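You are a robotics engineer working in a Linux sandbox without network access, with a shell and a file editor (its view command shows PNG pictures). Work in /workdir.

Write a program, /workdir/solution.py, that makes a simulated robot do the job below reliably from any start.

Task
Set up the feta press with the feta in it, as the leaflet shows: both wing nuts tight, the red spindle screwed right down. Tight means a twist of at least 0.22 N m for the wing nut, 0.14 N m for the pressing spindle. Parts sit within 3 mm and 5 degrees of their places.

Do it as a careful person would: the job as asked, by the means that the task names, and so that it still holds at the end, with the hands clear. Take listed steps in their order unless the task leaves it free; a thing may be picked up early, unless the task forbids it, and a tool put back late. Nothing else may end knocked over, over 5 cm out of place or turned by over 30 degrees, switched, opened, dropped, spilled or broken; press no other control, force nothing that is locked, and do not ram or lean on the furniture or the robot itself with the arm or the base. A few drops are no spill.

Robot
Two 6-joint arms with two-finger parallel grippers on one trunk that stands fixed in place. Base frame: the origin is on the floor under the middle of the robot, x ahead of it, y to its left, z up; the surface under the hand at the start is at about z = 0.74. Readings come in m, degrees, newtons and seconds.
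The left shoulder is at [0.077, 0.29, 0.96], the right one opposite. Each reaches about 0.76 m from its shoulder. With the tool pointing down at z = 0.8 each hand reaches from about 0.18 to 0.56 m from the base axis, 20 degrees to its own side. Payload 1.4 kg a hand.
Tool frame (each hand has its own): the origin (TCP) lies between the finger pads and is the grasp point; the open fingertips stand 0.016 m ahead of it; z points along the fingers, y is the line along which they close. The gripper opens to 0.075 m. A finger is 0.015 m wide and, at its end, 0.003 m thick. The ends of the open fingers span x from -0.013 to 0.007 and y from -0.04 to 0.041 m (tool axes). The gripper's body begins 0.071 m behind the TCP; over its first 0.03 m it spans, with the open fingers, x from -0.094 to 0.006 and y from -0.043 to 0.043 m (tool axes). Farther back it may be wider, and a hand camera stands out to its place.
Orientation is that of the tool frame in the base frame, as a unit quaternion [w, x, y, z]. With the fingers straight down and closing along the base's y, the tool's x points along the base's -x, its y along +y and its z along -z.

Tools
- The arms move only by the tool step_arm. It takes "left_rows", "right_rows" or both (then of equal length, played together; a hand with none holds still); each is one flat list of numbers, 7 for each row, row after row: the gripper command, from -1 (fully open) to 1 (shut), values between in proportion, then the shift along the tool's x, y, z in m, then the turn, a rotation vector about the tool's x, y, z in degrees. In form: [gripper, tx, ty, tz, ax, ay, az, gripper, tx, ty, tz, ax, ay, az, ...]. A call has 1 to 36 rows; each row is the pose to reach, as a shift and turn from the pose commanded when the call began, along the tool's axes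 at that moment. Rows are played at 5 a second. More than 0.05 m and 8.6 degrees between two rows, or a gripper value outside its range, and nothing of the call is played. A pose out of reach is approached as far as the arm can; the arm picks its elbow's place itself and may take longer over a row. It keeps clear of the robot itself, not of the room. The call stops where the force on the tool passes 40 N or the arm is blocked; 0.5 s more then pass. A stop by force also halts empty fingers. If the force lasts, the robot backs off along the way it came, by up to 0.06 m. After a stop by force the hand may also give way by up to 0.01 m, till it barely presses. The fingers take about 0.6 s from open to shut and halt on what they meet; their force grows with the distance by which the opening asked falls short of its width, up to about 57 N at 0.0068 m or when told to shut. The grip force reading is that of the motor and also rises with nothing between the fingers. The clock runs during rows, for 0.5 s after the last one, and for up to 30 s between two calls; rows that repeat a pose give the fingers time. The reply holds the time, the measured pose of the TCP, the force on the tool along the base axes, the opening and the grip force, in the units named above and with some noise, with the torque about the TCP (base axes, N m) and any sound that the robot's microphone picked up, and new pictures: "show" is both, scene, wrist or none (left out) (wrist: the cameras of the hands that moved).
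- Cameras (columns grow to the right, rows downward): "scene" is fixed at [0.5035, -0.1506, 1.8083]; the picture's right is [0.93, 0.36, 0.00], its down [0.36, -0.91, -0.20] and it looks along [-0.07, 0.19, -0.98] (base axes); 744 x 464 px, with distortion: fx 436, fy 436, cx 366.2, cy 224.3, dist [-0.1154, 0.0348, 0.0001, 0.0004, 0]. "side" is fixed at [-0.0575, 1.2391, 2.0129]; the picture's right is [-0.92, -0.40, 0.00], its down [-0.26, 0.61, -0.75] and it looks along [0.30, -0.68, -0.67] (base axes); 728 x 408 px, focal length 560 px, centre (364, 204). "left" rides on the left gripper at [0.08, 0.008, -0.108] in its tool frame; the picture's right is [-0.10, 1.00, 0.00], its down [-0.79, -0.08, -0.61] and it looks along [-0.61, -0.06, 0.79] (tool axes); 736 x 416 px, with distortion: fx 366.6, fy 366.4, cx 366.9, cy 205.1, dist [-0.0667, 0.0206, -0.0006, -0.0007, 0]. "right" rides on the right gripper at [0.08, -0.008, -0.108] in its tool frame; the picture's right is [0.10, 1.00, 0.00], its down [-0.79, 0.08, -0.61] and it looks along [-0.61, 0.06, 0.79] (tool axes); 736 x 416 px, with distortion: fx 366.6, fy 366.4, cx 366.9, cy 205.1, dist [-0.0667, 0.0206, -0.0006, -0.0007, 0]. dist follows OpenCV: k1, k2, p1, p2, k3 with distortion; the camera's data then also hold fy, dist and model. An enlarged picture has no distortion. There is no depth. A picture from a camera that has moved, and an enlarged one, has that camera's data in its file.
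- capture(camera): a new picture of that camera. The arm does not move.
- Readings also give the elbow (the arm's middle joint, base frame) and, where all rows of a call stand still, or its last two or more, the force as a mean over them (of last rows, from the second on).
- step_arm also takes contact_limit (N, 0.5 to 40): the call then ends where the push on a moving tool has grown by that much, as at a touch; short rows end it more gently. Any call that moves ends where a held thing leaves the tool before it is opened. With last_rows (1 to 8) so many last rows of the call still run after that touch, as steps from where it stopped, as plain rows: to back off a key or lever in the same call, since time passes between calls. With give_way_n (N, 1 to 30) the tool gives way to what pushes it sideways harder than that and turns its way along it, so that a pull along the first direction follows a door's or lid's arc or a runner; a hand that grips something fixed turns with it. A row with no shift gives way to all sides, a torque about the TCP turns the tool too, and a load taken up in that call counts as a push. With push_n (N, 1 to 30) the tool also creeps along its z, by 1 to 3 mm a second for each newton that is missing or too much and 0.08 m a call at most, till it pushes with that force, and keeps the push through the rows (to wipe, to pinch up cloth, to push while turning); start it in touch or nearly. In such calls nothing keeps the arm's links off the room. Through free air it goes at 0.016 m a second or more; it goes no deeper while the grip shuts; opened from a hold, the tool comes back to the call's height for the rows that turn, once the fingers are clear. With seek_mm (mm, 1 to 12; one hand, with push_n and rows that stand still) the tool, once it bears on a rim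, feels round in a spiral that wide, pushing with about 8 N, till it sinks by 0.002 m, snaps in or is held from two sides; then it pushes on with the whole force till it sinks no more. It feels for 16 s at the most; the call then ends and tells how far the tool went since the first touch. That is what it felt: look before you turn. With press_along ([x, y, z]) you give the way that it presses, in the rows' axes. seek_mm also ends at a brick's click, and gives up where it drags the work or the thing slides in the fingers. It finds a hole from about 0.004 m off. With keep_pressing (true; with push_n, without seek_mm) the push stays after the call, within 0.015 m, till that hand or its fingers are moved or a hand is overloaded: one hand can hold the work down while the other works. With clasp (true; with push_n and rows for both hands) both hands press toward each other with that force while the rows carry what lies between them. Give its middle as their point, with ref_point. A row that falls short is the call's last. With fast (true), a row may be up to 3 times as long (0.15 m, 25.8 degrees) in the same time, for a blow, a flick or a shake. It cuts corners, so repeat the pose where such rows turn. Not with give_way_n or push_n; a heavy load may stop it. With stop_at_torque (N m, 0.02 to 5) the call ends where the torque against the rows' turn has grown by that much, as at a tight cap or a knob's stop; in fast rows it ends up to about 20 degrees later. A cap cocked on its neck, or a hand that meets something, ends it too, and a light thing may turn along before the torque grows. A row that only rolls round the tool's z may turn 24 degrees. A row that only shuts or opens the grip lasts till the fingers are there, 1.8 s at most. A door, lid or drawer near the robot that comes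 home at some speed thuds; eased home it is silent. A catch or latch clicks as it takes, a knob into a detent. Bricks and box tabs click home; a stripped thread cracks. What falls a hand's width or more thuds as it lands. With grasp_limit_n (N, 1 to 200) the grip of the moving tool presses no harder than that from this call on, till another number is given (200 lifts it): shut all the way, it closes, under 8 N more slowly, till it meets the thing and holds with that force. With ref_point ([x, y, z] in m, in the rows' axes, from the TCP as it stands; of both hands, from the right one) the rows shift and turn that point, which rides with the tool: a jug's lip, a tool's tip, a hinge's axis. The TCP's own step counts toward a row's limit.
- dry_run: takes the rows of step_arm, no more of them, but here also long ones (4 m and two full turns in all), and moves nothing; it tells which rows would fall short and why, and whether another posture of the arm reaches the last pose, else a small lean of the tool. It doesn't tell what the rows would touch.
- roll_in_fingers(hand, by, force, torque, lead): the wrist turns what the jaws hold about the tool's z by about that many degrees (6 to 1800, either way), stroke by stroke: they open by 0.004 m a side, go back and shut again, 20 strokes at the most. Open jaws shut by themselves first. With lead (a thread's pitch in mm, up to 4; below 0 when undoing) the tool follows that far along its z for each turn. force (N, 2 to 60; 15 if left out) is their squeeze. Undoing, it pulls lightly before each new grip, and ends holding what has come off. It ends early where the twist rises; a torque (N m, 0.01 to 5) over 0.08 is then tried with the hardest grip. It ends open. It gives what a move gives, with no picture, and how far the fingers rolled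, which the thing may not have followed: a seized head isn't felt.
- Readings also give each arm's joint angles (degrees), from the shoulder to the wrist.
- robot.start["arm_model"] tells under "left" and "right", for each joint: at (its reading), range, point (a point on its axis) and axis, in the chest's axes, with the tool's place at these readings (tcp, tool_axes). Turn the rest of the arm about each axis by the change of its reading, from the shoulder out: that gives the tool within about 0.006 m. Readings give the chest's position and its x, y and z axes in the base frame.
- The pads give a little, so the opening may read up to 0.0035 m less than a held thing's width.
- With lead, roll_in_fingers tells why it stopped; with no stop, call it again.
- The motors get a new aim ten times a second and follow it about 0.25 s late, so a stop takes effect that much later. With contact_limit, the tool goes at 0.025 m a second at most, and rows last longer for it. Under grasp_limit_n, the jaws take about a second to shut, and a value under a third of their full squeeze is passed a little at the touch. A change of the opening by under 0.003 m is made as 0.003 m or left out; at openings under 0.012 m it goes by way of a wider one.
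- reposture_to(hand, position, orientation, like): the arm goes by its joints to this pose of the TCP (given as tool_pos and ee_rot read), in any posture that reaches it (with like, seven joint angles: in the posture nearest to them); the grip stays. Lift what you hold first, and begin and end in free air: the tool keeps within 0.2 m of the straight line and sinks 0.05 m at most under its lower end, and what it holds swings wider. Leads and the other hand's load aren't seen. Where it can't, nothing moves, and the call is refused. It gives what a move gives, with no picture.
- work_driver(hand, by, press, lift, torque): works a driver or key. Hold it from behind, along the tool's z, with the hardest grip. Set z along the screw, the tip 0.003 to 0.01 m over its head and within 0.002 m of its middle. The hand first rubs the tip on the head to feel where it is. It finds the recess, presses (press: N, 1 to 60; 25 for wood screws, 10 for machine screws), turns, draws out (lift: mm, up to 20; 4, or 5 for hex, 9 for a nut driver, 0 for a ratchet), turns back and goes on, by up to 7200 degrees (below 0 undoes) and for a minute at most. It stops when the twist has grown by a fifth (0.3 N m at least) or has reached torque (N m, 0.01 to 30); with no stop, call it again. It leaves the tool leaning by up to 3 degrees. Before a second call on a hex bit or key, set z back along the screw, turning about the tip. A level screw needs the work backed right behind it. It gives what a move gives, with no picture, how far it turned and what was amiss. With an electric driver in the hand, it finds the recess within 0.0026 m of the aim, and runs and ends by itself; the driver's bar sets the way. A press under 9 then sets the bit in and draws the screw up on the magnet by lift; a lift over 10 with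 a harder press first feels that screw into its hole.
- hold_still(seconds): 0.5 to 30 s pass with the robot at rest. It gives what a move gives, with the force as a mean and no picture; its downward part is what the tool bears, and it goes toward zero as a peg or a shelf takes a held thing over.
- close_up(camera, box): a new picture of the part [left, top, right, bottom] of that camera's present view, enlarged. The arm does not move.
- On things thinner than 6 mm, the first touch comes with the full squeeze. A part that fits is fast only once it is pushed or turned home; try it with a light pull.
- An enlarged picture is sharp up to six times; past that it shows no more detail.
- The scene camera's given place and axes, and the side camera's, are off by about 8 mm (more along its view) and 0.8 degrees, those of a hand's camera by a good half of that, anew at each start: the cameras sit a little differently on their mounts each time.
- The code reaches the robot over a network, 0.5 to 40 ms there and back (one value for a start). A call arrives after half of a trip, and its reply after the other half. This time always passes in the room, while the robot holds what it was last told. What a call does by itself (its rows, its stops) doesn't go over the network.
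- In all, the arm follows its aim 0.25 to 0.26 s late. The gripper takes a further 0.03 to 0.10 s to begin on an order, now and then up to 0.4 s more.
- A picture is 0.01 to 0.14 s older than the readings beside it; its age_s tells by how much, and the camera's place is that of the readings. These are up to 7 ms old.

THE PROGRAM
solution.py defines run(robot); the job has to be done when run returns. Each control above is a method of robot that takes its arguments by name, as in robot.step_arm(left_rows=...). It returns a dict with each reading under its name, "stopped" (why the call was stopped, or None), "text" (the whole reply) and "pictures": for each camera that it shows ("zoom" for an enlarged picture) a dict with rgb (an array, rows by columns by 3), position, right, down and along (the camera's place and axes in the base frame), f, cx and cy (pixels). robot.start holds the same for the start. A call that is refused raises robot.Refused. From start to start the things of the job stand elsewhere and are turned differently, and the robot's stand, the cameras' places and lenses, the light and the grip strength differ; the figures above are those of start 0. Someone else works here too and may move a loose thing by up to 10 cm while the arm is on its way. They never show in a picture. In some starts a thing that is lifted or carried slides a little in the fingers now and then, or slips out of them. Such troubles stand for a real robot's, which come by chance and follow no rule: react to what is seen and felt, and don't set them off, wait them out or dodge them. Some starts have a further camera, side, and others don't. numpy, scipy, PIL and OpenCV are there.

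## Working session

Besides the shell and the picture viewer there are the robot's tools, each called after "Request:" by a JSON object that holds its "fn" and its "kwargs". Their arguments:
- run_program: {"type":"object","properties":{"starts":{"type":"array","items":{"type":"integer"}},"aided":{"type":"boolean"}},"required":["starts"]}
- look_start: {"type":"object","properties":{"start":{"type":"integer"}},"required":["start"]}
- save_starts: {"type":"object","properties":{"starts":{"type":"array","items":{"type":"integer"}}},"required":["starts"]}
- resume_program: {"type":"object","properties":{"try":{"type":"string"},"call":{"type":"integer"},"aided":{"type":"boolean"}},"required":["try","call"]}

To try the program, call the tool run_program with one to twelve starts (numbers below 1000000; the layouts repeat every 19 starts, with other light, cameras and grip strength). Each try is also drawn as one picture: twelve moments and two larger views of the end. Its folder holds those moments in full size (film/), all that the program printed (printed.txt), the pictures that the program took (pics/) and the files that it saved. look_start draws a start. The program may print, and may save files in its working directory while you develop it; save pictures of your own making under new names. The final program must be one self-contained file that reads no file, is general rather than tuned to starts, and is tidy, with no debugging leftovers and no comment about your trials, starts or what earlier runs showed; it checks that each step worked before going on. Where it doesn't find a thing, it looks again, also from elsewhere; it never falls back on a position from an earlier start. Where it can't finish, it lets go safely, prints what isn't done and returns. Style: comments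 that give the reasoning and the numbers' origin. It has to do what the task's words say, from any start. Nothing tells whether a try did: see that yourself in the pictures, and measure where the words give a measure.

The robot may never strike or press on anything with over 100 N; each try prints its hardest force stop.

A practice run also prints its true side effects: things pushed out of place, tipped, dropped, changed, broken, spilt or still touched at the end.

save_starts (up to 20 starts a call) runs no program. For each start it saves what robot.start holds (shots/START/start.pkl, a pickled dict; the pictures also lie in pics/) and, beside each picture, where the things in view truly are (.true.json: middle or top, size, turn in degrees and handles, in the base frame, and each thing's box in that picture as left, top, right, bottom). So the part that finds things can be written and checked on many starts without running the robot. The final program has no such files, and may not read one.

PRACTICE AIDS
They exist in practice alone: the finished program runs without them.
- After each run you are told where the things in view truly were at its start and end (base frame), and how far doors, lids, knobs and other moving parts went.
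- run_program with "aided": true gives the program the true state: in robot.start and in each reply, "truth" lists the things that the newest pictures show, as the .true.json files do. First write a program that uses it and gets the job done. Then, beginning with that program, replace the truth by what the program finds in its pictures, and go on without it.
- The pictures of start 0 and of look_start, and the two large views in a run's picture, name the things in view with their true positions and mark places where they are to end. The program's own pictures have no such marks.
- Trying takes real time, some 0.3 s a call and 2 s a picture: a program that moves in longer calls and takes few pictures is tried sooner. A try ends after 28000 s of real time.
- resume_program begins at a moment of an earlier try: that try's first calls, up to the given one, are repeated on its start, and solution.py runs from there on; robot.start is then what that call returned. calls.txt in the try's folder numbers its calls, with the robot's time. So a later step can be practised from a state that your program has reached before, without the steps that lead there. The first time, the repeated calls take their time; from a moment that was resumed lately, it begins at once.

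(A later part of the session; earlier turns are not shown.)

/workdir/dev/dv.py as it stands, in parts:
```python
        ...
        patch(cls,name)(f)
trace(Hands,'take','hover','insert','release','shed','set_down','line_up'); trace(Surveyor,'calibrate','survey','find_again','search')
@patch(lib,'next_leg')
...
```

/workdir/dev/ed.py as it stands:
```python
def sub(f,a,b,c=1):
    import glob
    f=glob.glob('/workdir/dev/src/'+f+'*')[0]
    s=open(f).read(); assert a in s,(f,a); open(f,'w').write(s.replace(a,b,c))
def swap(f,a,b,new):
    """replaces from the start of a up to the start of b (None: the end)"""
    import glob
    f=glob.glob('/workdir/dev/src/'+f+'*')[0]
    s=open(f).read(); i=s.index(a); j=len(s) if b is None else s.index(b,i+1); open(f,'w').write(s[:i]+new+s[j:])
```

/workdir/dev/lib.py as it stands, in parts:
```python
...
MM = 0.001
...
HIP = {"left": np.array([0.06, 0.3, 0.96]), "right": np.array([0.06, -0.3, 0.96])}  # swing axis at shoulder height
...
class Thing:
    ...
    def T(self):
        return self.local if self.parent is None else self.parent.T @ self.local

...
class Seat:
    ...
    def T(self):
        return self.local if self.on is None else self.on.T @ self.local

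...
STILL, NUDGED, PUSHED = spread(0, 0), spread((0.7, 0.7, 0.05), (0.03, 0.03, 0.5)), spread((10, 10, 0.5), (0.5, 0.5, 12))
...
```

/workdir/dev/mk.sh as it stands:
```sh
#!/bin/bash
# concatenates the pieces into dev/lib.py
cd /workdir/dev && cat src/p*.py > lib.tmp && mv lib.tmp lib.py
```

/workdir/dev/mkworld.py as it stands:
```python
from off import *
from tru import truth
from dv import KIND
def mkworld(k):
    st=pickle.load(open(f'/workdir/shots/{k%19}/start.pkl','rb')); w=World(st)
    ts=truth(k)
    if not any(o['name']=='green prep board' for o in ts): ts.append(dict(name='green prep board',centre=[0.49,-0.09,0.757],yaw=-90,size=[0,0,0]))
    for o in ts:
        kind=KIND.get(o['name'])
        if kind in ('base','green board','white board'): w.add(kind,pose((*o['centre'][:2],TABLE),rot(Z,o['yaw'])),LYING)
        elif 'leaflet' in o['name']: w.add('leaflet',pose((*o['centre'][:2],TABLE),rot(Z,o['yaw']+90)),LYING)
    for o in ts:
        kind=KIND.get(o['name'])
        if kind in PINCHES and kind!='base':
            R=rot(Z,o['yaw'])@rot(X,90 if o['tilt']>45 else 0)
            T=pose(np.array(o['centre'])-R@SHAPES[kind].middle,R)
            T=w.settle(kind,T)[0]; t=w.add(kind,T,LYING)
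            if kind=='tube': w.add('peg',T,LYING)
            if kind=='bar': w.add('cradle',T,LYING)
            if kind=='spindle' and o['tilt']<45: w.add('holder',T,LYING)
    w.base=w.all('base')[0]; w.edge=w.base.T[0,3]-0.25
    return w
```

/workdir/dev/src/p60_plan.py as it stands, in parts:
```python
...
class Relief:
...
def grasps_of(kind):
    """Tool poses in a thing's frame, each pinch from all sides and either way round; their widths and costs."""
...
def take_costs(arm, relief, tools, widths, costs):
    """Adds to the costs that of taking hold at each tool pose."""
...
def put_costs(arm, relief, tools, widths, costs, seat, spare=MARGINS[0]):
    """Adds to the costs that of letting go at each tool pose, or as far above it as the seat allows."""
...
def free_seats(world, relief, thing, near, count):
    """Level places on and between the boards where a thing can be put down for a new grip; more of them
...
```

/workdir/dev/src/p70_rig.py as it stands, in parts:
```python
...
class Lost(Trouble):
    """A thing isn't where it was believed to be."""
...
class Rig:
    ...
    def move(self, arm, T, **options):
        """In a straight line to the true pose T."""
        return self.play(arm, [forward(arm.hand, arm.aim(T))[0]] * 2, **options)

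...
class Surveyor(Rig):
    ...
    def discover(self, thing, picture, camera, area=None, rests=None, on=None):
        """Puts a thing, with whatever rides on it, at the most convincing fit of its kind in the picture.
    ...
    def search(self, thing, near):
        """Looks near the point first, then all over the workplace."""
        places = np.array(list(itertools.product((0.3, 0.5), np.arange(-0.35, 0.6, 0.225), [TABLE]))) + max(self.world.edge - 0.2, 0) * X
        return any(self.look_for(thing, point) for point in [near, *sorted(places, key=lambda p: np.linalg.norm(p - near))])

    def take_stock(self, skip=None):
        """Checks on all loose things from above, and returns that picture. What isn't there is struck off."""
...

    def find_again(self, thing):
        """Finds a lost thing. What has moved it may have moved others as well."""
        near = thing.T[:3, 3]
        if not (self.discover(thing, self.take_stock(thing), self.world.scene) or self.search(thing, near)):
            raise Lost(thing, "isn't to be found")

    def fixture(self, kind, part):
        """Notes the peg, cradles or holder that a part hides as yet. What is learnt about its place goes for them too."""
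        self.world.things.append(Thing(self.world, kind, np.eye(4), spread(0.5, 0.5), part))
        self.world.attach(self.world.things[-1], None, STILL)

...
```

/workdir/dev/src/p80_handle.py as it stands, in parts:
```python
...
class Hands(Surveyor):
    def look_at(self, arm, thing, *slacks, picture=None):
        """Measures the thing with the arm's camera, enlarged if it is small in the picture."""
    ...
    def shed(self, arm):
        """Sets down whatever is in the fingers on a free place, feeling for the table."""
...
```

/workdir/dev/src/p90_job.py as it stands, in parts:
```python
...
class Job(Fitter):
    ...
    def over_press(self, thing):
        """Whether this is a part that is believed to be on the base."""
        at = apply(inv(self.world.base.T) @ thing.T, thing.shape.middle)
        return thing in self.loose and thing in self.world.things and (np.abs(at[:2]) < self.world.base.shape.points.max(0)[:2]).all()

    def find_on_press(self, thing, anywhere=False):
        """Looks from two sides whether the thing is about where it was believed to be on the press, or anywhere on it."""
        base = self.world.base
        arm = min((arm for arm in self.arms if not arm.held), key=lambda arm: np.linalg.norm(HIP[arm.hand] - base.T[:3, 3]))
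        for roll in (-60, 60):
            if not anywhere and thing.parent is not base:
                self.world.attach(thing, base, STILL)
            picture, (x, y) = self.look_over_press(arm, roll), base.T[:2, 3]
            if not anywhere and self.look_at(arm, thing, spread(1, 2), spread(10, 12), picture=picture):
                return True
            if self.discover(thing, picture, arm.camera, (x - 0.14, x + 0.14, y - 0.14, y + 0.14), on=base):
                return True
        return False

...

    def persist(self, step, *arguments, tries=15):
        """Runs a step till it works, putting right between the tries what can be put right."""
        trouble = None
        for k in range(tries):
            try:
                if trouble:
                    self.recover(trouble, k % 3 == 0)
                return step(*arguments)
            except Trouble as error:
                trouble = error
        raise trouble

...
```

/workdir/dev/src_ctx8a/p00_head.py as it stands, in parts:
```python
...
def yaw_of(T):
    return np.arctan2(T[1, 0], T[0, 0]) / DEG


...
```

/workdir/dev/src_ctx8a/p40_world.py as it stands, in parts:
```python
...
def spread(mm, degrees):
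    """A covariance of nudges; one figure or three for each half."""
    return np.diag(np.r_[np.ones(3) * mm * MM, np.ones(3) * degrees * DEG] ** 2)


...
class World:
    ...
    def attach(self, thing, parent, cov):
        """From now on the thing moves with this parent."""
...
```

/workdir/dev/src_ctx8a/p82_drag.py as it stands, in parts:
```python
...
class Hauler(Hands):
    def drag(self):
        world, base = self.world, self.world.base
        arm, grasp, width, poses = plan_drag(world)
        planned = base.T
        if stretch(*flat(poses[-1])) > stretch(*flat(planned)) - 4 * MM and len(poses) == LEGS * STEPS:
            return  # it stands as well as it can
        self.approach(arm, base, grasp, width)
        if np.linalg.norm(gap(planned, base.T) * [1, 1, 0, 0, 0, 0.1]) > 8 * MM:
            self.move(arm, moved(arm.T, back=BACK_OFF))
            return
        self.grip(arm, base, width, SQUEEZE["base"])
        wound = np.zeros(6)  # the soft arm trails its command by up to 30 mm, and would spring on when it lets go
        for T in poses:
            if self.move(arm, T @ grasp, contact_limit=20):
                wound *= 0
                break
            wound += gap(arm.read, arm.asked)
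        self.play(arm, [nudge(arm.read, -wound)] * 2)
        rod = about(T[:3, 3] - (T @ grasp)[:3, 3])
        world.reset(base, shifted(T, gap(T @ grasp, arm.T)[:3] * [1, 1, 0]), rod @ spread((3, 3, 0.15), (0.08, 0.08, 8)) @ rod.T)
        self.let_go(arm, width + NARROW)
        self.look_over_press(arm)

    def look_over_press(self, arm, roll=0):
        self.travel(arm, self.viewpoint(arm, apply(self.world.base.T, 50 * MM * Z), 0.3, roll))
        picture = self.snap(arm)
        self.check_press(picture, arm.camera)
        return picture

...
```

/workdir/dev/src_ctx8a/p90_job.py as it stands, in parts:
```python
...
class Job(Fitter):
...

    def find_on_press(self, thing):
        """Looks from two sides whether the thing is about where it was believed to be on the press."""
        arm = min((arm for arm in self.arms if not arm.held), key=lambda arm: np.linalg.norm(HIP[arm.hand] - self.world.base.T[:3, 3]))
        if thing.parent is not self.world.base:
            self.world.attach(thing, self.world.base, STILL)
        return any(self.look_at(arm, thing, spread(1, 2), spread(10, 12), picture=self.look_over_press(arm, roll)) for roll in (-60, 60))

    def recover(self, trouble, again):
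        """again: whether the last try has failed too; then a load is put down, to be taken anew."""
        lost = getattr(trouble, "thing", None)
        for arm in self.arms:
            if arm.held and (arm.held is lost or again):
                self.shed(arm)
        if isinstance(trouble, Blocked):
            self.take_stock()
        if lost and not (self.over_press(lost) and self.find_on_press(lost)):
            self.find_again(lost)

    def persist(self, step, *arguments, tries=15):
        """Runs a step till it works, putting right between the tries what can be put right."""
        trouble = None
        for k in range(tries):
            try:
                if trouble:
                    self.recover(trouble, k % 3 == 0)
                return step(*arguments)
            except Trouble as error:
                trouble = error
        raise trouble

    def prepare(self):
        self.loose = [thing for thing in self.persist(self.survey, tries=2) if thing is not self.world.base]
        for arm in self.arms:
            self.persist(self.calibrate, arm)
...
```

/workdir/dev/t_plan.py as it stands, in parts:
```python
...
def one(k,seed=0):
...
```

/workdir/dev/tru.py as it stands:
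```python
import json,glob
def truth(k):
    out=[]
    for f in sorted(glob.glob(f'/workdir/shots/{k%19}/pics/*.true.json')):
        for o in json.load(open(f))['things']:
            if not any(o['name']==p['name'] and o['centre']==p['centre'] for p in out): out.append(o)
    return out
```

```bash
cd /workdir; cat dev/src/p40*.py
```

```text
# --------------------------------------------------------------------------------------
# The arms. Joints: swing, shoulder, elbow, wrist pitch, wrist yaw, roll; lengths from arm_model.
# --------------------------------------------------------------------------------------
HIP = {"left": np.array([0.06, 0.3, 0.96]), "right": np.array([0.06, -0.3, 0.96])}  # swing axis at shoulder height
SHOULDER, UPPER, FORE, CRANK, WRIST = 0.02, 0.264, 0.2522, 13.76, 0.0738
TCP = np.array([0.0443, 0, 0.1665])  # from the wrist yaw joint, in the tool's axes
# A little inside the joints' ranges; past these values of elbow and pitch the controller leans the tool.
LOWEST, HIGHEST = np.array([-140, -60, 36, -80, -80, -116]), np.array([140, 110, 168, 83, 80, 116])


def forward(hand, q):
    """The tool's pose at joint angles q, and each joint's point and axis."""
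    swing, shoulder, elbow, pitch, yaw, roll = q * DEG
    out, aside = np.array([np.cos(swing), np.sin(swing), 0]), np.array([-np.sin(swing), np.cos(swing), 0])
    leans = [shoulder, shoulder + elbow - CRANK * DEG, shoulder + elbow + pitch, shoulder + elbow + pitch + np.pi / 2]
    upper, fore, wrist, across = np.sin(leans)[:, None] * out + np.cos(leans)[:, None] * Z
    points = np.cumsum([HIP[hand], SHOULDER * out, UPPER * upper, FORE * fore, WRIST * wrist, 0 * Z], 0)
    z, y = np.cos(yaw) * wrist + np.sin(yaw) * aside, np.cos(yaw) * aside - np.sin(yaw) * wrist
    R = np.array([np.cos(roll) * across + np.sin(roll) * y, np.cos(roll) * y - np.sin(roll) * across, z]).T
    return pose(points[5] + R @ TCP, R), points, np.array([Z, aside, aside, aside, -across, z])


def joints(hand, T, elbow=CRANK):
    """Joint angles for one tool pose or an array of them. What lies too far out for that much bend at the
    elbow (left out: a straight arm, which is out of range) is drawn in, at its height."""
    x, z = T[..., :3, 0], T[..., :3, 2]
    w = T[..., :3, 3] - T[..., :3, :3] @ TCP - HIP[hand]
    swing = np.arctan2(w[..., 1], w[..., 0])
    cos, sin = np.cos(swing), np.sin(swing)
    yaw = np.arcsin(np.clip(z[..., 1] * cos - z[..., 0] * sin, -1, 1))
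    lean = np.arctan2(z[..., 0] * cos + z[..., 1] * sin, z[..., 2]) % (2 * np.pi)
    across = np.stack([np.cos(lean) * cos, np.cos(lean) * sin, -np.sin(lean)], -1)
    roll = np.arctan2(-np.sum(across * T[..., :3, 1], -1), np.sum(across * x, -1))
    v = w[..., 2] - WRIST * np.cos(lean)
    most = np.sqrt(np.maximum(UPPER ** 2 + FORE ** 2 + 2 * UPPER * FORE * np.cos((elbow - CRANK) * DEG) - v ** 2, 0))
    u = np.minimum(np.hypot(w[..., 0], w[..., 1]) - SHOULDER - WRIST * np.sin(lean), most)
    far = np.hypot(u, v)
    shoulder = np.arctan2(u, v) - np.arccos(np.clip((UPPER ** 2 + far ** 2 - FORE ** 2) / (2 * UPPER * far), -1, 1))
    elbow = np.arccos(np.clip((far ** 2 - UPPER ** 2 - FORE ** 2) / (2 * UPPER * FORE), -1, 1)) + CRANK * DEG
    return np.stack([swing, shoulder, elbow, lean - shoulder - elbow, yaw, roll], -1) / DEG


def leeway(q):
    """Degrees to the nearest joint limit."""
    return np.minimum(q - LOWEST, HIGHEST - q).min(-1)


def leant(hand, tools, degrees):
    """The tool poses, turned about the TCP so that the fingers point outward by that much more."""
    tools, axes = np.array(tools), np.cross(unit((tools[..., :3, 3] - HIP[hand]) * [1, 1, 0]), Z)
    tools[..., :3, :3] = Rotation.from_rotvec(axes * degrees * DEG).as_matrix() @ tools[..., :3, :3]
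    return tools


def attainable(hand, T, solve):
    """T or, where that is too far out or too high for the arm, T leant as much as it takes, up to 20 degrees."""
    tools = leant(hand, np.array([T] * 11), np.arange(0, 21, 2)[:, None])
    q = solve(tools)
    fine = (q[:, 2] > LOWEST[2]) & (q[:, 3] < HIGHEST[3])
    return tools[fine.argmax() if fine.any() else -1]


def weight_torques(T, points, axes):
    """Rough torques (N m) of the arm's own weight on its joints, which its sag goes with."""
    middles = np.vstack([(points[1:4] + points[2:5]) / 2, points[4], apply(T, np.array([-0.04, 0, -0.09]))])
    weights = 9.8 * np.array([1.2, 1.0, 0.45, 0.4, 0.7])
    return np.array([axes[j] @ np.cross(weights[k:] @ (middles[k:] - points[j]), -Z) for j, k in enumerate([0, 0, 1, 2, 3, 4])])


def about(p):
    """Takes a small motion (shift, turn about the origin) to the same motion as (shift, turn about p)."""
    A = np.eye(6)
    A[:3, 3:] = -skew(p)
    return A


def turned(R):
    return np.kron(np.eye(2), R)


def spread(mm, degrees):
    """A covariance of nudges; one figure or three for each half."""
    return np.diag(np.r_[np.ones(3) * mm * MM, np.ones(3) * degrees * DEG] ** 2)


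# --------------------------------------------------------------------------------------
# One Kalman filter over the poses of all things and cameras and over the arms' errors
# --------------------------------------------------------------------------------------
class Thing:
    """Something with a pose on a parent: None (the room), another Thing or an Arm."""

    def __init__(self, world, kind, local, cov, parent=None):
        self.kind, self.shape, self.local, self.parent = kind, SHAPES.get(kind), local, parent
        self.index, self.tried = world.grow(cov, self), []  # tried: the grasps on it that haven't ended well

    @property
    def T(self):
        return self.local if self.parent is None else self.parent.T @ self.local

    def slopes(self, n):
        """How the filter's n unknowns move this thing."""
        J = np.zeros((6, n)) if self.parent is None else self.parent.slopes(n)
        J[:, self.index] = about(-self.T[:3, 3]) @ turned(np.eye(3) if self.parent is None else self.parent.T[:3, :3])
        return J

    def correct(self, d):
        self.local = nudge(self.local, d)


class Arm:
    """The true tool pose is the read one with: an offset in each joint, a sag of each joint by its
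    torque, a shift of the whole arm, a small rest that is new in each posture, and the play in the
    swing joint's gears, by which it lags behind its motor."""
    REST = np.r_[np.full(3, 0.7 * MM), np.full(3, 0.25 * DEG), 0.05 * DEG]
    PLAY = 0.12  # degrees to either side, as the hand's camera shows after moves to and fro

    def __init__(self, world, hand, reply):
        self.hand, self.world, self.parent = hand, world, None
        self.grip, self.held, self.pinch, self.asked = -1.0, None, 0.0, None  # pinch: the opening with which it took hold
        self.errors, self.lag = np.r_[np.zeros(6), np.array([0, 0, 0, 0.4, 0, 0]) * DEG, np.zeros(10)], 0.0
        sigmas = np.r_[np.array([1, 1, 1, 3, 2, 3, 0, 0.2, 0.2, 0.4, 0.4, 0.2]) * DEG, [0.008] * 3, self.REST]
        self.index = world.grow(np.diag(sigmas ** 2), self)
        self.read = None
        self.note(reply)
        self.camera = Thing(world, hand, inv(self.read) @ Picture(reply["pictures"][hand]).told, spread(4.5, 0.35), self)

    def note(self, reply):
        w, x, y, z = reply[self.hand + "_ee_rot"]
        read = pose(reply[self.hand + "_tool_pos"], Rotation.from_quat([x, y, z, w]).as_matrix())
        q = joints(self.hand, read)
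        if self.read is not None:
            moved, swung = gap(self.read, read), q[0] - self.q[0]
            self.lag = np.clip(self.lag - swung, -self.PLAY, self.PLAY)
            keep = np.exp(-np.r_[[np.linalg.norm(moved[:3]) / 0.2 + np.linalg.norm(moved[3:]) / (60 * DEG)] * 6, abs(swung) / self.PLAY])
            rest, P = self.index[15:], self.world.P
            self.errors[15:] *= keep
            P[rest] *= keep[:, None]
            P[:, rest] *= keep
            P[rest, rest] += (1 - keep ** 2) * self.REST ** 2
        self.read, self.q = read, q
        self.width, self.squeeze = reply[self.hand + "_gripper_width"], reply[self.hand + "_gripper_force"]
        self.force = np.array(reply.get(self.hand + "_mean force", reply[self.hand + "_wrist_force"]))
        self.correct(0)

    def bent(self, q):
        """By how many degrees the joints truly stand past these readings."""
        bent = (self.errors[:6] + self.errors[6:12] * weight_torques(*forward(self.hand, q))) / DEG
        bent[0] += self.lag + self.errors[21] / DEG
        return bent

    def true(self, q):
        return nudge(shifted(forward(self.hand, q + self.bent(q))[0], self.errors[12:15]), self.errors[15:21])

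    def aim(self, T):
        """The joint readings at which the tool truly is at T. A swing of under 0.04 degrees (0.3 mm) isn't
        worth crossing the play for."""
        q = joints(self.hand, shifted(nudge(T, -self.errors[15:21]), -self.errors[12:15]))
        q = q - self.bent(q - self.bent(q))
        swing = q[0] - self.q[0]
        q[0] += self.lag + np.sign(swing) * self.PLAY if abs(swing) > 0.04 else -swing
        return q

    def aims(self, tools):
        """The same to a degree, for many poses at once."""
        return joints(self.hand, tools - np.pad(self.errors[12:15, None], ((0, 1), (3, 0)))) - self.bent(np.array([0, 30, 70, 65, 0, 0]))

    def correct(self, d):
        self.errors = self.errors + d
        self.T = self.true(self.q)

    def slopes(self, n):
        T, points, axes = forward(self.hand, self.q + self.bent(self.q))
        turns = np.c_[np.cross(points + self.errors[12:15], axes), axes].T
        J = np.zeros((6, n))
        J[:, self.index] = np.c_[turns, turns * weight_torques(T, points, axes), np.eye(6)[:, :3], about(-self.T[:3, 3]), turns[:, 0]]
        return J


class World:
    FLOOR = spread(0.1, 0.08)  # what one fit is good for at best, given the shapes' own errors

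    def __init__(self, start):
        self.P, self.members = np.zeros((0, 0)), []
        self.arms = {hand: Arm(self, hand, start) for hand in HANDS}
        self.scene = Thing(self, "scene", Picture(start["pictures"]["scene"]).told, spread((7, 7, 12), 0.6))
        self.things, self.base = [], None
        self.edge = 0.15  # x of the table's front edge; it can't be nearer than the robot's own beam

    def grow(self, cov, member):
        n = len(self.P)
        self.P = np.pad(self.P, (0, len(cov)))
        self.P[n:, n:] = cov
        self.members.append(member)
        return np.arange(n, len(self.P))

    def add(self, kind, T, cov):
        self.things.append(Thing(self, kind, T, cov))
        return self.things[-1]

    def all(self, *kinds):
        return [t for t in self.things if t.kind in kinds]

    def group(self, thing):
        """The thing and what rides on it."""
        return [thing] + [t for t in self.things if t.parent is thing]

    def loosen(self, thing, cov):
        """The thing may have moved on its parent by this much (in the room's axes)."""
        R = turned(np.eye(3) if thing.parent is None else thing.parent.T[:3, :3])
        self.P[np.ix_(thing.index, thing.index)] += R.T @ cov @ R

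    def reset(self, thing, T, cov, parent=None):
        """Forgets where the thing was."""
        self.P[thing.index] = self.P[:, thing.index] = 0
        thing.parent, thing.local = parent, T if parent is None else inv(parent.T) @ T
        self.loosen(thing, cov)

    def attach(self, thing, parent, cov):
        """From now on the thing moves with this parent."""
        n, T, before = len(self.P), thing.T, thing.slopes(len(self.P))
        thing.parent, thing.local = parent, T if parent is None else inv(parent.T) @ T
        after = thing.slopes(n)
        own = after[:, thing.index].copy()
        after[:, thing.index] = 0
        F = np.eye(n)
        F[thing.index] = np.linalg.solve(own, before - after)
        self.P = F @ self.P @ F.T
        self.loosen(thing, cov)

    def relative(self, thing, other):
        """How the unknowns nudge the thing as seen from the other (or from the room)."""
        n = len(self.P)
        return about(thing.T[:3, 3]) @ (thing.slopes(n) - (0 if other is None else other.slopes(n)))

    def doubt(self, thing, other=None):
        J = self.relative(thing, other)
        return J @ self.P @ J.T + spread(0.05, 0.05)

    def learn(self, J, info, pull):
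        """Takes in a measurement of J @ unknowns, given as its information and information vector."""
        gain = self.P @ J.T @ np.linalg.inv(np.eye(len(J)) + info @ J @ self.P @ J.T)
        d = gain @ pull
        self.P = self.P - gain @ info @ J @ self.P
        self.P = (self.P + self.P.T) / 2
        for member in self.members:
            member.correct(d[member.index])

    def accept(self, thing, camera, fit):
        damp = np.linalg.inv(np.eye(6) + fit.info @ self.FLOOR)
        self.learn(self.relative(thing, camera), damp @ fit.info, damp @ fit.pull)

    def tie(self, thing, other, T, cov):
        """Takes in that the thing, as seen from the other, is at T."""
        info = np.linalg.inv(cov)
        self.learn(self.relative(thing, other), info, info @ gap(thing.T, T))

    def blockers(self, thing, camera):
        found = [(t.shape, t.T, 0.7 * MM) for t in self.things if t is not thing and t.kind not in FLAT]
        for arm in self.arms.values():
            own = arm is camera.parent
            found += [(RAIL if own and s is PALM else s, T, (0.7 if own else 4) * MM) for s, T in gripper(arm.T, arm.width)]
        return found

    def ground(self, points):
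        """The height of the table or board under each point."""
        height = np.full(points.shape[:-1], TABLE)
        for board in self.all("green board", "white board"):
            height[(np.abs(apply(inv(board.T), points)[..., :2]) < board.shape.points.max(0)[:2]).all(-1)] = TABLE + BOARD
        return height

    def settle(self, kind, T):
        """The pose, let down and tipped as it would come to rest, and by how much that is in doubt: much
        where a board's edge or the bar's cradles decide it."""
        shape = SHAPES[kind]
        if kind in ON_TABLE:
            return shifted(T, (TABLE - T[2, 3]) * Z), spread(0, 0)
        if kind == "bar":
            return shifted(T, (self.ground(T[None, :3, 3])[0] + CRADLED - T[2, 3]) * Z), spread((0, 0, 5), (1.5, 1.5, 0))
        middle, arms = apply(T, shape.middle), (shape.cloud - shape.middle) @ T[:3, :3].T
        arms = arms[arms[:, 2] < arms[:, 2].min() + 4 * MM]
        ground = self.ground(middle + arms)
        tips = np.array(list(itertools.product(np.arange(-20, 21, 2), repeat=2)) if np.ptp(ground) else [(0, 0)]) * DEG
        heights = (ground - arms[:, 2] * np.cos(np.linalg.norm(tips, axis=1))[:, None] - np.sin(tips) @ (arms[:, [1, 0]] * [1, -1]).T).max(1)
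        best = np.argmin(heights + 1e-3 * np.linalg.norm(tips, axis=1))
        R = Rotation.from_rotvec(np.r_[tips[best], 0]).as_matrix() @ T[:3, :3]
        doubtful = tips[best].any() or np.ptp(self.ground(middle + ring(8 * MM, 0, n=4)))
        return pose(np.r_[middle[:2], heights[best]] - R @ shape.middle, R), spread((0, 0, 1.5), (3, 3, 0)) * bool(doubtful)
```

```bash
cd /workdir/dev; export PYTHONPATH=.:$PYTHONPATH; cat > /tmp/e.py <<'EOF'
from ed import *
sub('p82','if self.move(arm, T @ grasp, contact_limit=20):','if self.move(arm, T @ grasp, contact_limit=20) not in (None, SHORT):')
swap('p70','    def find_again(self, thing):','    def fixture(self','')
swap('p90','    def find_on_press(self','    def persist(self','''    def find_on_press(self, thing):
        """Looks from two sides whether the thing is on the press: where it was believed to be, or anywhere."""
        base, believed = self.world.base, self.over_press(thing)
        arm = min((arm for arm in self.arms if not arm.held), key=lambda arm: np.linalg.norm(HIP[arm.hand] - base.T[:3, 3]))
        for roll in (-60, 60):
            if believed and thing.parent is not base:
                self.world.attach(thing, base, STILL)
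            picture, (x, y) = self.look_over_press(arm, roll), base.T[:2, 3]
            if believed and self.look_at(arm, thing, spread(1, 2), spread(10, 12), picture=picture):
                return True
            if self.discover(thing, picture, arm.camera, (x - 0.14, x + 0.14, y - 0.14, y + 0.14), on=base):
                return True
        return False

    def find_again(self, thing):
        """Finds a lost thing. What has moved it may have moved others as well."""
        world, near = self.world, thing.T[:3, 3]
        if not ((self.over_press(thing) and self.find_on_press(thing)) or self.discover(thing, self.take_stock(thing), world.scene)
                or self.search(thing, near) or (thing is not world.base and self.find_on_press(thing))):
            raise Lost(thing, "isn't to be found")

    def recover(self, trouble, again):
        """again: whether the last tries have failed too; then a load is put down, to be taken anew."""
        lost = getattr(trouble, "thing", None)
        for arm in self.arms:
            if arm.held and (arm.held is lost or again):
                self.shed(arm)
        if isinstance(trouble, Blocked):
            self.take_stock()
        if lost:
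            self.find_again(lost)

''')
EOF
python3 /tmp/e.py; sed -i "s/trace(Surveyor,'calibrate','survey','find_again','search')/trace(Surveyor,'calibrate','survey','search'); trace(Job,'find_again')/" dv.py; ./mk.sh; python3 -c "import dv"; cat t_plan.py | head -60; cat off.py; ls ../runs | tail -30
```

```text
"""offline: plans of all legs on all layouts"""
import sys,time
from mkworld import *
import lib
class Got(Exception): pass
def seats_of(J,thing,side):
    if thing.kind in STACK: return J.seats_for(thing,side)
    def fetch(t,seats): raise Got(seats)
    J.fetch=fetch
    try: Fitter.start_thread(J,thing,side)
    except Got as g: return g.args[0]
def shake(w,t,rng):
    rel=Relief(w,[t])
    for _ in range(50):
        d=rng.normal(size=2); d=np.r_[d/np.linalg.norm(d)*rng.uniform(0.02,0.1),0]; c=apply(t.T,t.shape.middle)
        T=pose(c+d,rot(Z,rng.uniform(-30,30)))@pose(-c)@t.T
        T=w.settle(t.kind,T)[0]
        if t.kind=='nut' and T[2,2]<.5 and rng.random()<.5: T=T@pose(R=rot(Z,rng.choice([-16,16])))
        if rel.lack(apply(T,t.shape.cloud),0)<4*MM and Relief(w,[t]+w.all('green board','white board')).lack(apply(T,t.shape.cloud),1)<0.0: t.local=T; return
def one(k,seed=0):
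    w=mkworld(k); rng=np.random.default_rng(seed*100+k)
    J=Job.__new__(Job); J.world=w; J.arms=list(w.arms.values())
    for a in J.arms: a.errors[:6]+=rng.normal(size=6)*np.array([.7,.7,.7,2.5,1.5,2.5])*DEG*bool(seed); a.errors[12:15]+=rng.normal(size=3)*.006*bool(seed)
    out=[]; t0=time.time()
    for _ in range(4):
      if stretch(*flat(w.base.T))>FULL_REACH:
        w.base.local=plan_drag(w)[3][-1]; out.append('drag%.3f'%stretch(*flat(w.base.T)))
    loose=[t for t in w.things if t.kind in PINCHES and t is not w.base]
    for kind,side in STEPS_OF_LEAFLET:
        c=[t for t in loose if t.kind==kind]
        if not c: out.append(kind+':absent'); continue
        thing=c[0]; loose.remove(thing)
        if seed and kind not in('bar','tube') and not(kind=='spindle' and thing.T[2,2]>.5): shake(w,thing,rng)
        seats=seats_of(J,thing,side); known=[]; s=''
        for n in range(10):
            leg=next_leg(w,thing,seats,known)
            if leg is None: s+='!NOWAY'; break
            arm,grasp,width,seat=leg; known=[] if seat in seats or arm.held else [seat]
            if not arm.held:
                arm.T=thing.T@grasp; arm.width=width; thing.parent=arm; thing.local=inv(grasp); arm.held=thing; s+=arm.hand[0]; continue
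            arm.held=None
            if seat in seats: s+='%.0f'%angle_between((seat.T@grasp)[:3,2],-Z); break
            thing.parent=None; thing.local=seat.ends
        else: s+='!LOOP'
        for a in J.arms: a.held=None
        thing.parent=w.base; thing.local=inv(w.base.T)@(seat.T if '!' not in s else seats[0].T)
        if kind in THREADS: thing.local[2,3]=THREADS[kind].home
        out.append(kind[:3]+':'+s)
    print(k,seed,' '.join(out),'%.0fs'%(time.time()-t0),flush=True)
if __name__=='__main__':
    for seed in eval(sys.argv[1]):
        for k in eval(sys.argv[2]): one(k,seed)
"""offline helpers"""
from lib import *
import lib,pickle,json,glob,sys
from PIL import Image
np.set_printoptions(suppress=True,linewidth=220,precision=2)
def mm(d): return np.r_[d[:3]/MM,d[3:]/DEG]
def pics(run): return sorted(glob.glob(f'/workdir/runs/{run}/pics/*.png'))
def pic(f):
    d=json.load(open(f[:-4]+'.json')); d['rgb']=np.array(Image.open(f).convert('RGB')); return Picture(d)
def ck(run,name):
    rig=pickle.load(open(f'/workdir/runs/{run}/ck_{name}.pkl','rb'))[0]
    for t in rig.world.things: t.shape=SHAPES[t.kind]
    return rig
def draw(p,sights,box=None,k=3):
    im=cv2.resize(p.rgb[:,:,::-1],None,fx=k,fy=k,interpolation=cv2.INTER_CUBIC)
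    for s in sights:
        for u in s.pixels: cv2.circle(im,(int((u[0]+.5)*k*16-8),int((u[1]+.5)*k*16-8)),20,(255,0,255),-1,cv2.LINE_AA,4)
    return im if box is None else im[box[1]*k:box[3]*k,box[0]*k:box[2]*k]
030_start19
030_start20
030_start25
030_start29
030_start30
030_start33
031_start19
031_start25
031_start31
031_start33
032_start22
032_start28
032_start38
032_start44
032_start48
032_start52
033_start52
034_start52
035_start57
035_start58
035_start60
035_start63
035_start66
035_start67
035_start70
035_start71
035_start73
035_start74
036_start60
036_start73
```

```bash
cd /workdir/dev; export PYTHONPATH=.:$PYTHONPATH; (timeout 500 python3 t_survey.py 035_start57 035_start66 035_start73 035_start74 2>&1 | cut -c1-400 > /tmp/ts.txt &) ; timeout 550 python3 t_plan.py "[0,1]" "[0,14,9,16]" 2>&1 | cut -c1-250; cat /tmp/ts.txt
```

```text
0 0 drag0.450 tra:l15 dra:l0 mou:l0 fet:rl0 pla:l15 tub:l0 tub:l15 bar:rl15 nut:rrl0 nut:rl23 spi:r30 91s
14 0 drag0.423 tra:l15 dra:l0 mou:l0 fet:rl0 pla:l0 tub:l15 tub:l15 bar:r12 nut:rrl0 nut:rl0 spi:rr60 56s
9 0 drag0.426 tra:ll15 dra:l0 mou:l0 fet:rl0 pla:r30 tub:l15 tub:l30 bar:rl15 nut:rl0 nut:ll0 spi:rl60 56s
16 0 drag0.435 tra:ll15 dra:l0 mou:l0 fet:rl0 pla:l0 tub:l0 tub:l15 bar:rr15 nut:rrl8 nut:l30 spi:rl60 69s
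0 1 drag0.449 tra:ll15 dra:l0 mou:l0 fet:rl0 pla:r30 tub:l0 tub:l15 bar:rl15 nut:rl0 nut:rl23 spi:r30 44s
14 1 drag0.422 tra:l30 dra:l0 mou:l0 fet:rl0 pla:r30 tub:l15 tub:l15 bar:!NOWAY nut:rrl0 nut:rl0 spi:rr60 69s
9 1 drag0.426 tra:!NOWAY dra:l0 mou:l0 fet:l30 pla:r30 tub:l15 tub:l30 bar:rl15 nut:rl15 nut:ll0 spi:r60 42s
16 1 drag0.434 tra:ll15 dra:l0 mou:l0 fet:rl0 pla:l0 tub:l15 tub:l15 bar:rr15 nut:rl0 nut:l23 spi:rl60 46s
035_start57 0 miss [] n 19 holder [array([-55., -60.,  12.])]  boards 2 27s
035_start66 9 miss [] n 19 holder [array([-71., -36.,  12.])] lying boards 2 20s
035_start73 16 miss [] n 19 holder [array([-70., -41.,  12.])] lying boards 2 21s
035_start74 17 miss ['mould 999'] n 18 holder [array([-70., -40.,  12.])]  boards 2 20s
```

```bash
cd /workdir/dev; export PYTHONPATH=.:$PYTHONPATH; grep FOUND ../runs/035_start74/log.txt | cut -c1-700; cat t_survey.py; cat > /tmp/t1.py <<'EOF'
from t_plan import *
import t_plan
old=lib.next_leg
def nl(w,thing,seats,known=()):
    r=old(w,thing,seats,known)
    if r is None:
        arms=list(w.arms.values()); grasps,widths,own=grasps_of(thing.kind); rel=Relief(w,[thing])
        first=np.array([take_costs(a,rel,thing.T@grasps,widths,own.copy()) for a in arms])
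        last=np.array([[put_costs(a,rel,s.T@grasps,widths,0*own,s) for a in arms] for s in seats])
        print(thing.kind,thing.T[:3,3],yaw_of(thing.T),'base',w.base.T[:2,3],yaw_of(w.base.T),'first',np.isfinite(first).sum(1),'last',np.isfinite(last).sum(2))
        print('retries',[old(w,thing,seats) is not None for _ in range(6)])
        for a,f in zip(arms,first):
            for k in np.flatnonzero(np.isfinite(f))[:12]: print(' F',a.hand,grasps[k][:3,3]/MM,grasps[k][:3,2],f[k])
        for s in last:
          for a,f in zip(arms,s):
            for k in np.flatnonzero(np.isfinite(f))[:12]: print(' L',a.hand,grasps[k][:3,3]/MM,grasps[k][:3,2],f[k])
        print(len(free_seats(w,rel,thing,[thing.T[:3,3], seats[0].T[:3, 3]],300)))
    return r
t_plan.next_leg=nl
one(14,1); one(9,1)
EOF
timeout 500 python3 /tmp/t1.py
```

```text
   9    8.6 FOUND base[440, 27, 807] leaflet[719, 1, 873] green board[417, -248, 746] white board[387, 283, 746] bar[538, -241, 768] drain[385, 270, 766] plate[399, -193, 767] tube[339, 379, 795] tube[439, 378, 795] spindle[462, -315, 783] tray[550, 322, 759] feta[258, -233, 772] nut[376, -344, 761] nut[345, -291, 761] cradle[538, -241, 760] peg[339, 379, 759] peg[439, 378, 759] holder[462, -315, 763]
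"""replays the survey pictures of runs"""
from off import *
from tru import truth
from dv import KIND
import time,os
def shot(f):
    d=json.load(open(f[:-4]+'.json')); d['rgb']=np.array(Image.open(f).convert('RGB')); return d
def rig(run):
    k=int(run.split('start')[1]); st=pickle.load(open(f'/workdir/shots/{k%19}/start.pkl','rb')); P=pics(run)
    st['pictures']={os.path.basename(f)[4:-4]:shot(f) for f in P if os.path.basename(f).startswith('000')}
    class Robot: start=st
    J=Job(Robot); i=[n for n,f in enumerate(P) if f.endswith('scene.png')][1]; zs=[]
    for f in P[i+1:]:
        if not f.endswith('zoom.png'): break
        zs.append(shot(f))
    for a in J.arms: a.q=PARKED[a.hand]; a.correct(0)
    J.overview=lambda:(Picture(shot(P[i])),mosaic(zs)); J.search=lambda *a:False
    return J,k
if __name__=='__main__':
  for run in sys.argv[1:]:
    J,k=rig(run); t0=time.time(); J.survey(); w=J.world; T=truth(k); out=[]
    ref=[o for o in T if o['name']=='press base'][0]['centre']-apply(w.base.T,w.base.shape.middle)
    for o in T:
        kind=KIND.get(o['name'])
        if kind and 'board' not in kind:
            e=min([np.linalg.norm((apply(t.T,t.shape.middle)+ref-o['centre'])[:2])/MM for t in w.all(kind)]+[999])
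            if e>8: out.append('%s %.0f'%(kind,e))
    g=w.all('green board')
    print(run,k%19,'miss',out,'n',len(w.things),'holder',[(apply(inv(g[0].T),t.T[:3,3])/MM).round() for t in w.all('holder')],'lying' if w.all('spindle')[0].T[2,2]<.5 else '','boards',len(w.all('green board','white board')),'%.0fs'%(time.time()-t0),flush=True)
bar [ 0.6 -0.2  0.8] -82.0 base [0.4 0.2] -18.183865949919397 first [0 0] last [[110  57]
 [110  57]]
retries [False, False, False, False, False, False]
 L left [-32.9   2.   13.5] [ 0.7 -0.3 -0.6] 2.286229243010746
 L left [-31.5   2.5  14.5] [ 0.5 -0.4 -0.8] 1.13119540422931
 L left [-29.8   2.8  15.2] [ 0.3 -0.4 -0.9] 0.4558361701109147
 L left [-28.    2.8  15.4] [ 0.  -0.4 -0.9] 0.23096231853261484
 L left [-26.2   2.8  15.2] [-0.3 -0.4 -0.9] 0.9647824770406813
 L left [-34.    1.2  14.9] [ 0.7 -0.1 -0.7] 2.0705658283797614
 L left [-32.2   1.5  16.2] [ 0.5 -0.2 -0.8] 0.8830406652424719
 L left [-30.2   1.7  17. ] [ 0.3 -0.2 -0.9] 0.22156720989345374
 L left [-28.    1.8  17.3] [ 0.  -0.2 -1. ] 0.05760000000000016
 L left [-25.8   1.7  17. ] [-0.3 -0.2 -0.9] 0.6711704618104388
 L left [-35.1   0.   16.1] [ 0.7  0.  -0.7] 1.9696220751102826
 L left [-33.    0.   17.7] [ 0.5  0.  -0.9] 0.7813987139625755
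 L right [-34.   -1.2  14.9] [ 0.7  0.1 -0.7] 2.068262599082354
 L right [-32.2  -1.5  16.2] [ 0.5  0.2 -0.8] 1.0124567247470901
 L right [-28.   -1.8  17.3] [ 0.   0.2 -1. ] 1.416834333742222
 L right [-30.2  -1.7  17. ] [ 0.3  0.2 -0.9] 0.18813587793706127
 L right [-32.2  -1.5  16.2] [ 0.5  0.2 -0.8] 0.41222283936643517
 L right [-32.9  -2.   13.5] [ 0.7  0.3 -0.6] 2.2778006580133
 L right [-31.5  -2.5  14.5] [ 0.5  0.4 -0.8] 1.1290297707675128
 L right [-29.8  -2.8  15.2] [ 0.3  0.4 -0.9] 0.45467502275362787
 L right [-28.   -2.8  15.4] [ 0.   0.4 -0.9] 0.23088399169753177
 L right [-26.2  -2.8  15.2] [-0.3  0.4 -0.9] 0.7748370233963527
 L right [-24.5  -2.5  14.5] [-0.5  0.4 -0.8] 2.1939919135512143
 L right [-26.2  -2.8  15.2] [-0.3  0.4 -0.9] 0.39770157727290123
 L left [-23.1   2.   13.5] [-0.7 -0.3 -0.6] 2.101154251442007
 L left [-24.5   2.5  14.5] [-0.5 -0.4 -0.8] 1.008358202496562
 L left [-26.2   2.8  15.2] [-0.3 -0.4 -0.9] 0.3919619018336615
 L left [-28.    2.8  15.4] [ 0.  -0.4 -0.9] 0.30813560728799005
 L left [-22.    1.2  14.9] [-0.7 -0.1 -0.7] 1.9797107000999528
 L left [-23.8   1.5  16.2] [-0.5 -0.2 -0.8] 0.8234632705365132
 L left [-25.8   1.7  17. ] [-0.3 -0.2 -0.9] 0.19585924508009625
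 L left [-28.    1.8  17.3] [ 0.  -0.2 -1. ] 0.05760000000000016
 L left [-20.9   0.   16.1] [-0.7  0.  -0.7] 1.9696220751102826
 L left [-23.    0.   17.7] [-0.5  0.  -0.9] 0.7813987139625755
 L left [-25.4   0.   18.7] [-0.3  0.  -1. ] 0.13913335562021542
 L left [-28.   0.  19.] [ 0.  0. -1.] 0.0
 L right [-29.8   2.8  15.2] [ 0.3 -0.4 -0.9] 0.9378380089117406
 L right [-28.    2.8  15.4] [ 0.  -0.4 -0.9] 0.23039999999999977
 L right [-26.2   2.8  15.2] [-0.3 -0.4 -0.9] 0.31505023956330447
 L right [-23.1   2.   13.5] [-0.7 -0.3 -0.6] 2.2778006580133
 L right [-24.5   2.5  14.5] [-0.5 -0.4 -0.8] 1.1290297707675128
 L right [-26.2   2.8  15.2] [-0.3 -0.4 -0.9] 0.45467502275362787
 L right [-28.    2.8  15.4] [ 0.  -0.4 -0.9] 0.3630513748150208
 L right [-25.8   1.7  17. ] [-0.3 -0.2 -0.9] 0.5394512749464934
 L right [-22.    1.2  14.9] [-0.7 -0.1 -0.7] 2.068262599082354
 L right [-23.8   1.5  16.2] [-0.5 -0.2 -0.8] 2.1904626263039364
 L right [-15.8   2.8  15.2] [ 0.3 -0.4 -0.9] 0.7241126755640577
 L right [-14.    2.8  15.4] [ 0.  -0.4 -0.9] 0.23039999999999977
171
14 1 drag0.422 tra:l30 dra:l0 mou:l0 fet:rl0 pla:r30 tub:l15 tub:l15 bar:!NOWAY nut:rrl0 nut:rl0 spi:rr60 182s
tray [0.7 0.5 0.8] 148.87396443799784 base [0.4 0.2] -1.699928706392117 first [0 0] last [[10  3]
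 [10  3]]
retries [False, False, False, False, False, False]
 L left [-24.6 -46.   21.7] [ 0.3  0.  -1. ] 0.13697407772304415
 L left [-24.6  46.   21.7] [ 0.3  0.  -1. ] 0.13697407772304415
 L left [ -5.  -46.   20.7] [ 0.5  0.  -0.9] 0.7750574674269793
 L left [-5.  46.  20.7] [ 0.5  0.  -0.9] 0.7750574674269793
 L left [ 17.  -46.   20.7] [ 0.5  0.  -0.9] 0.7750574674269793
 L left [17.  46.  20.7] [ 0.5  0.  -0.9] 0.7750574674269793
 L left [-68.6 -24.   22. ] [ 0.  0. -1.] 0.0599980354309082
 L left [-68.6  24.   22. ] [ 0.  0. -1.] 0.0599980354309082
 L left [ 68.6 -24.   22. ] [ 0.  0. -1.] 0.0599980354309082
 L left [68.6 24.  22. ] [ 0.  0. -1.] 0.0599980354309082
 L right [-24.6 -46.   21.7] [ 0.3  0.  -1. ] 0.6645239758981801
 L right [ -5.  -46.   20.7] [ 0.5  0.  -0.9] 0.7779703991562014
 L right [ 17.  -46.   20.7] [ 0.5  0.  -0.9] 1.0779703991562013
 L left [-17.  -46.   20.7] [-0.5  0.  -0.9] 0.7750574674269793
 L left [-17.   46.   20.7] [-0.5  0.  -0.9] 0.7750574674269793
 L left [  5.  -46.   20.7] [-0.5  0.  -0.9] 0.7750574674269793
 L left [ 5.  46.  20.7] [-0.5  0.  -0.9] 0.7750574674269793
 L left [ 24.6 -46.   21.7] [-0.3  0.  -1. ] 0.13697407772304415
 L left [24.6 46.  21.7] [-0.3  0.  -1. ] 0.13697407772304415
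 L left [-68.6 -24.   22. ] [ 0.  0. -1.] 0.0599980354309082
 L left [-68.6  24.   22. ] [ 0.  0. -1.] 0.0599980354309082
 L left [ 68.6 -24.   22. ] [ 0.  0. -1.] 0.0599980354309082
 L left [68.6 24.  22. ] [ 0.  0. -1.] 0.0599980354309082
 L right [-17.   46.   20.7] [-0.5  0.  -0.9] 1.0779703991562013
 L right [ 5.  46.  20.7] [-0.5  0.  -0.9] 0.7779703991562014
 L right [24.6 46.  21.7] [-0.3  0.  -1. ] 0.6645239758981801
14
9 1 drag0.440 tra:!NOWAY dra:l0 mou:l0 fet:l30 pla:r30 tub:l15 tub:l30 bar:rl15 nut:rl15 nut:ll0 spi:r60 80s
```

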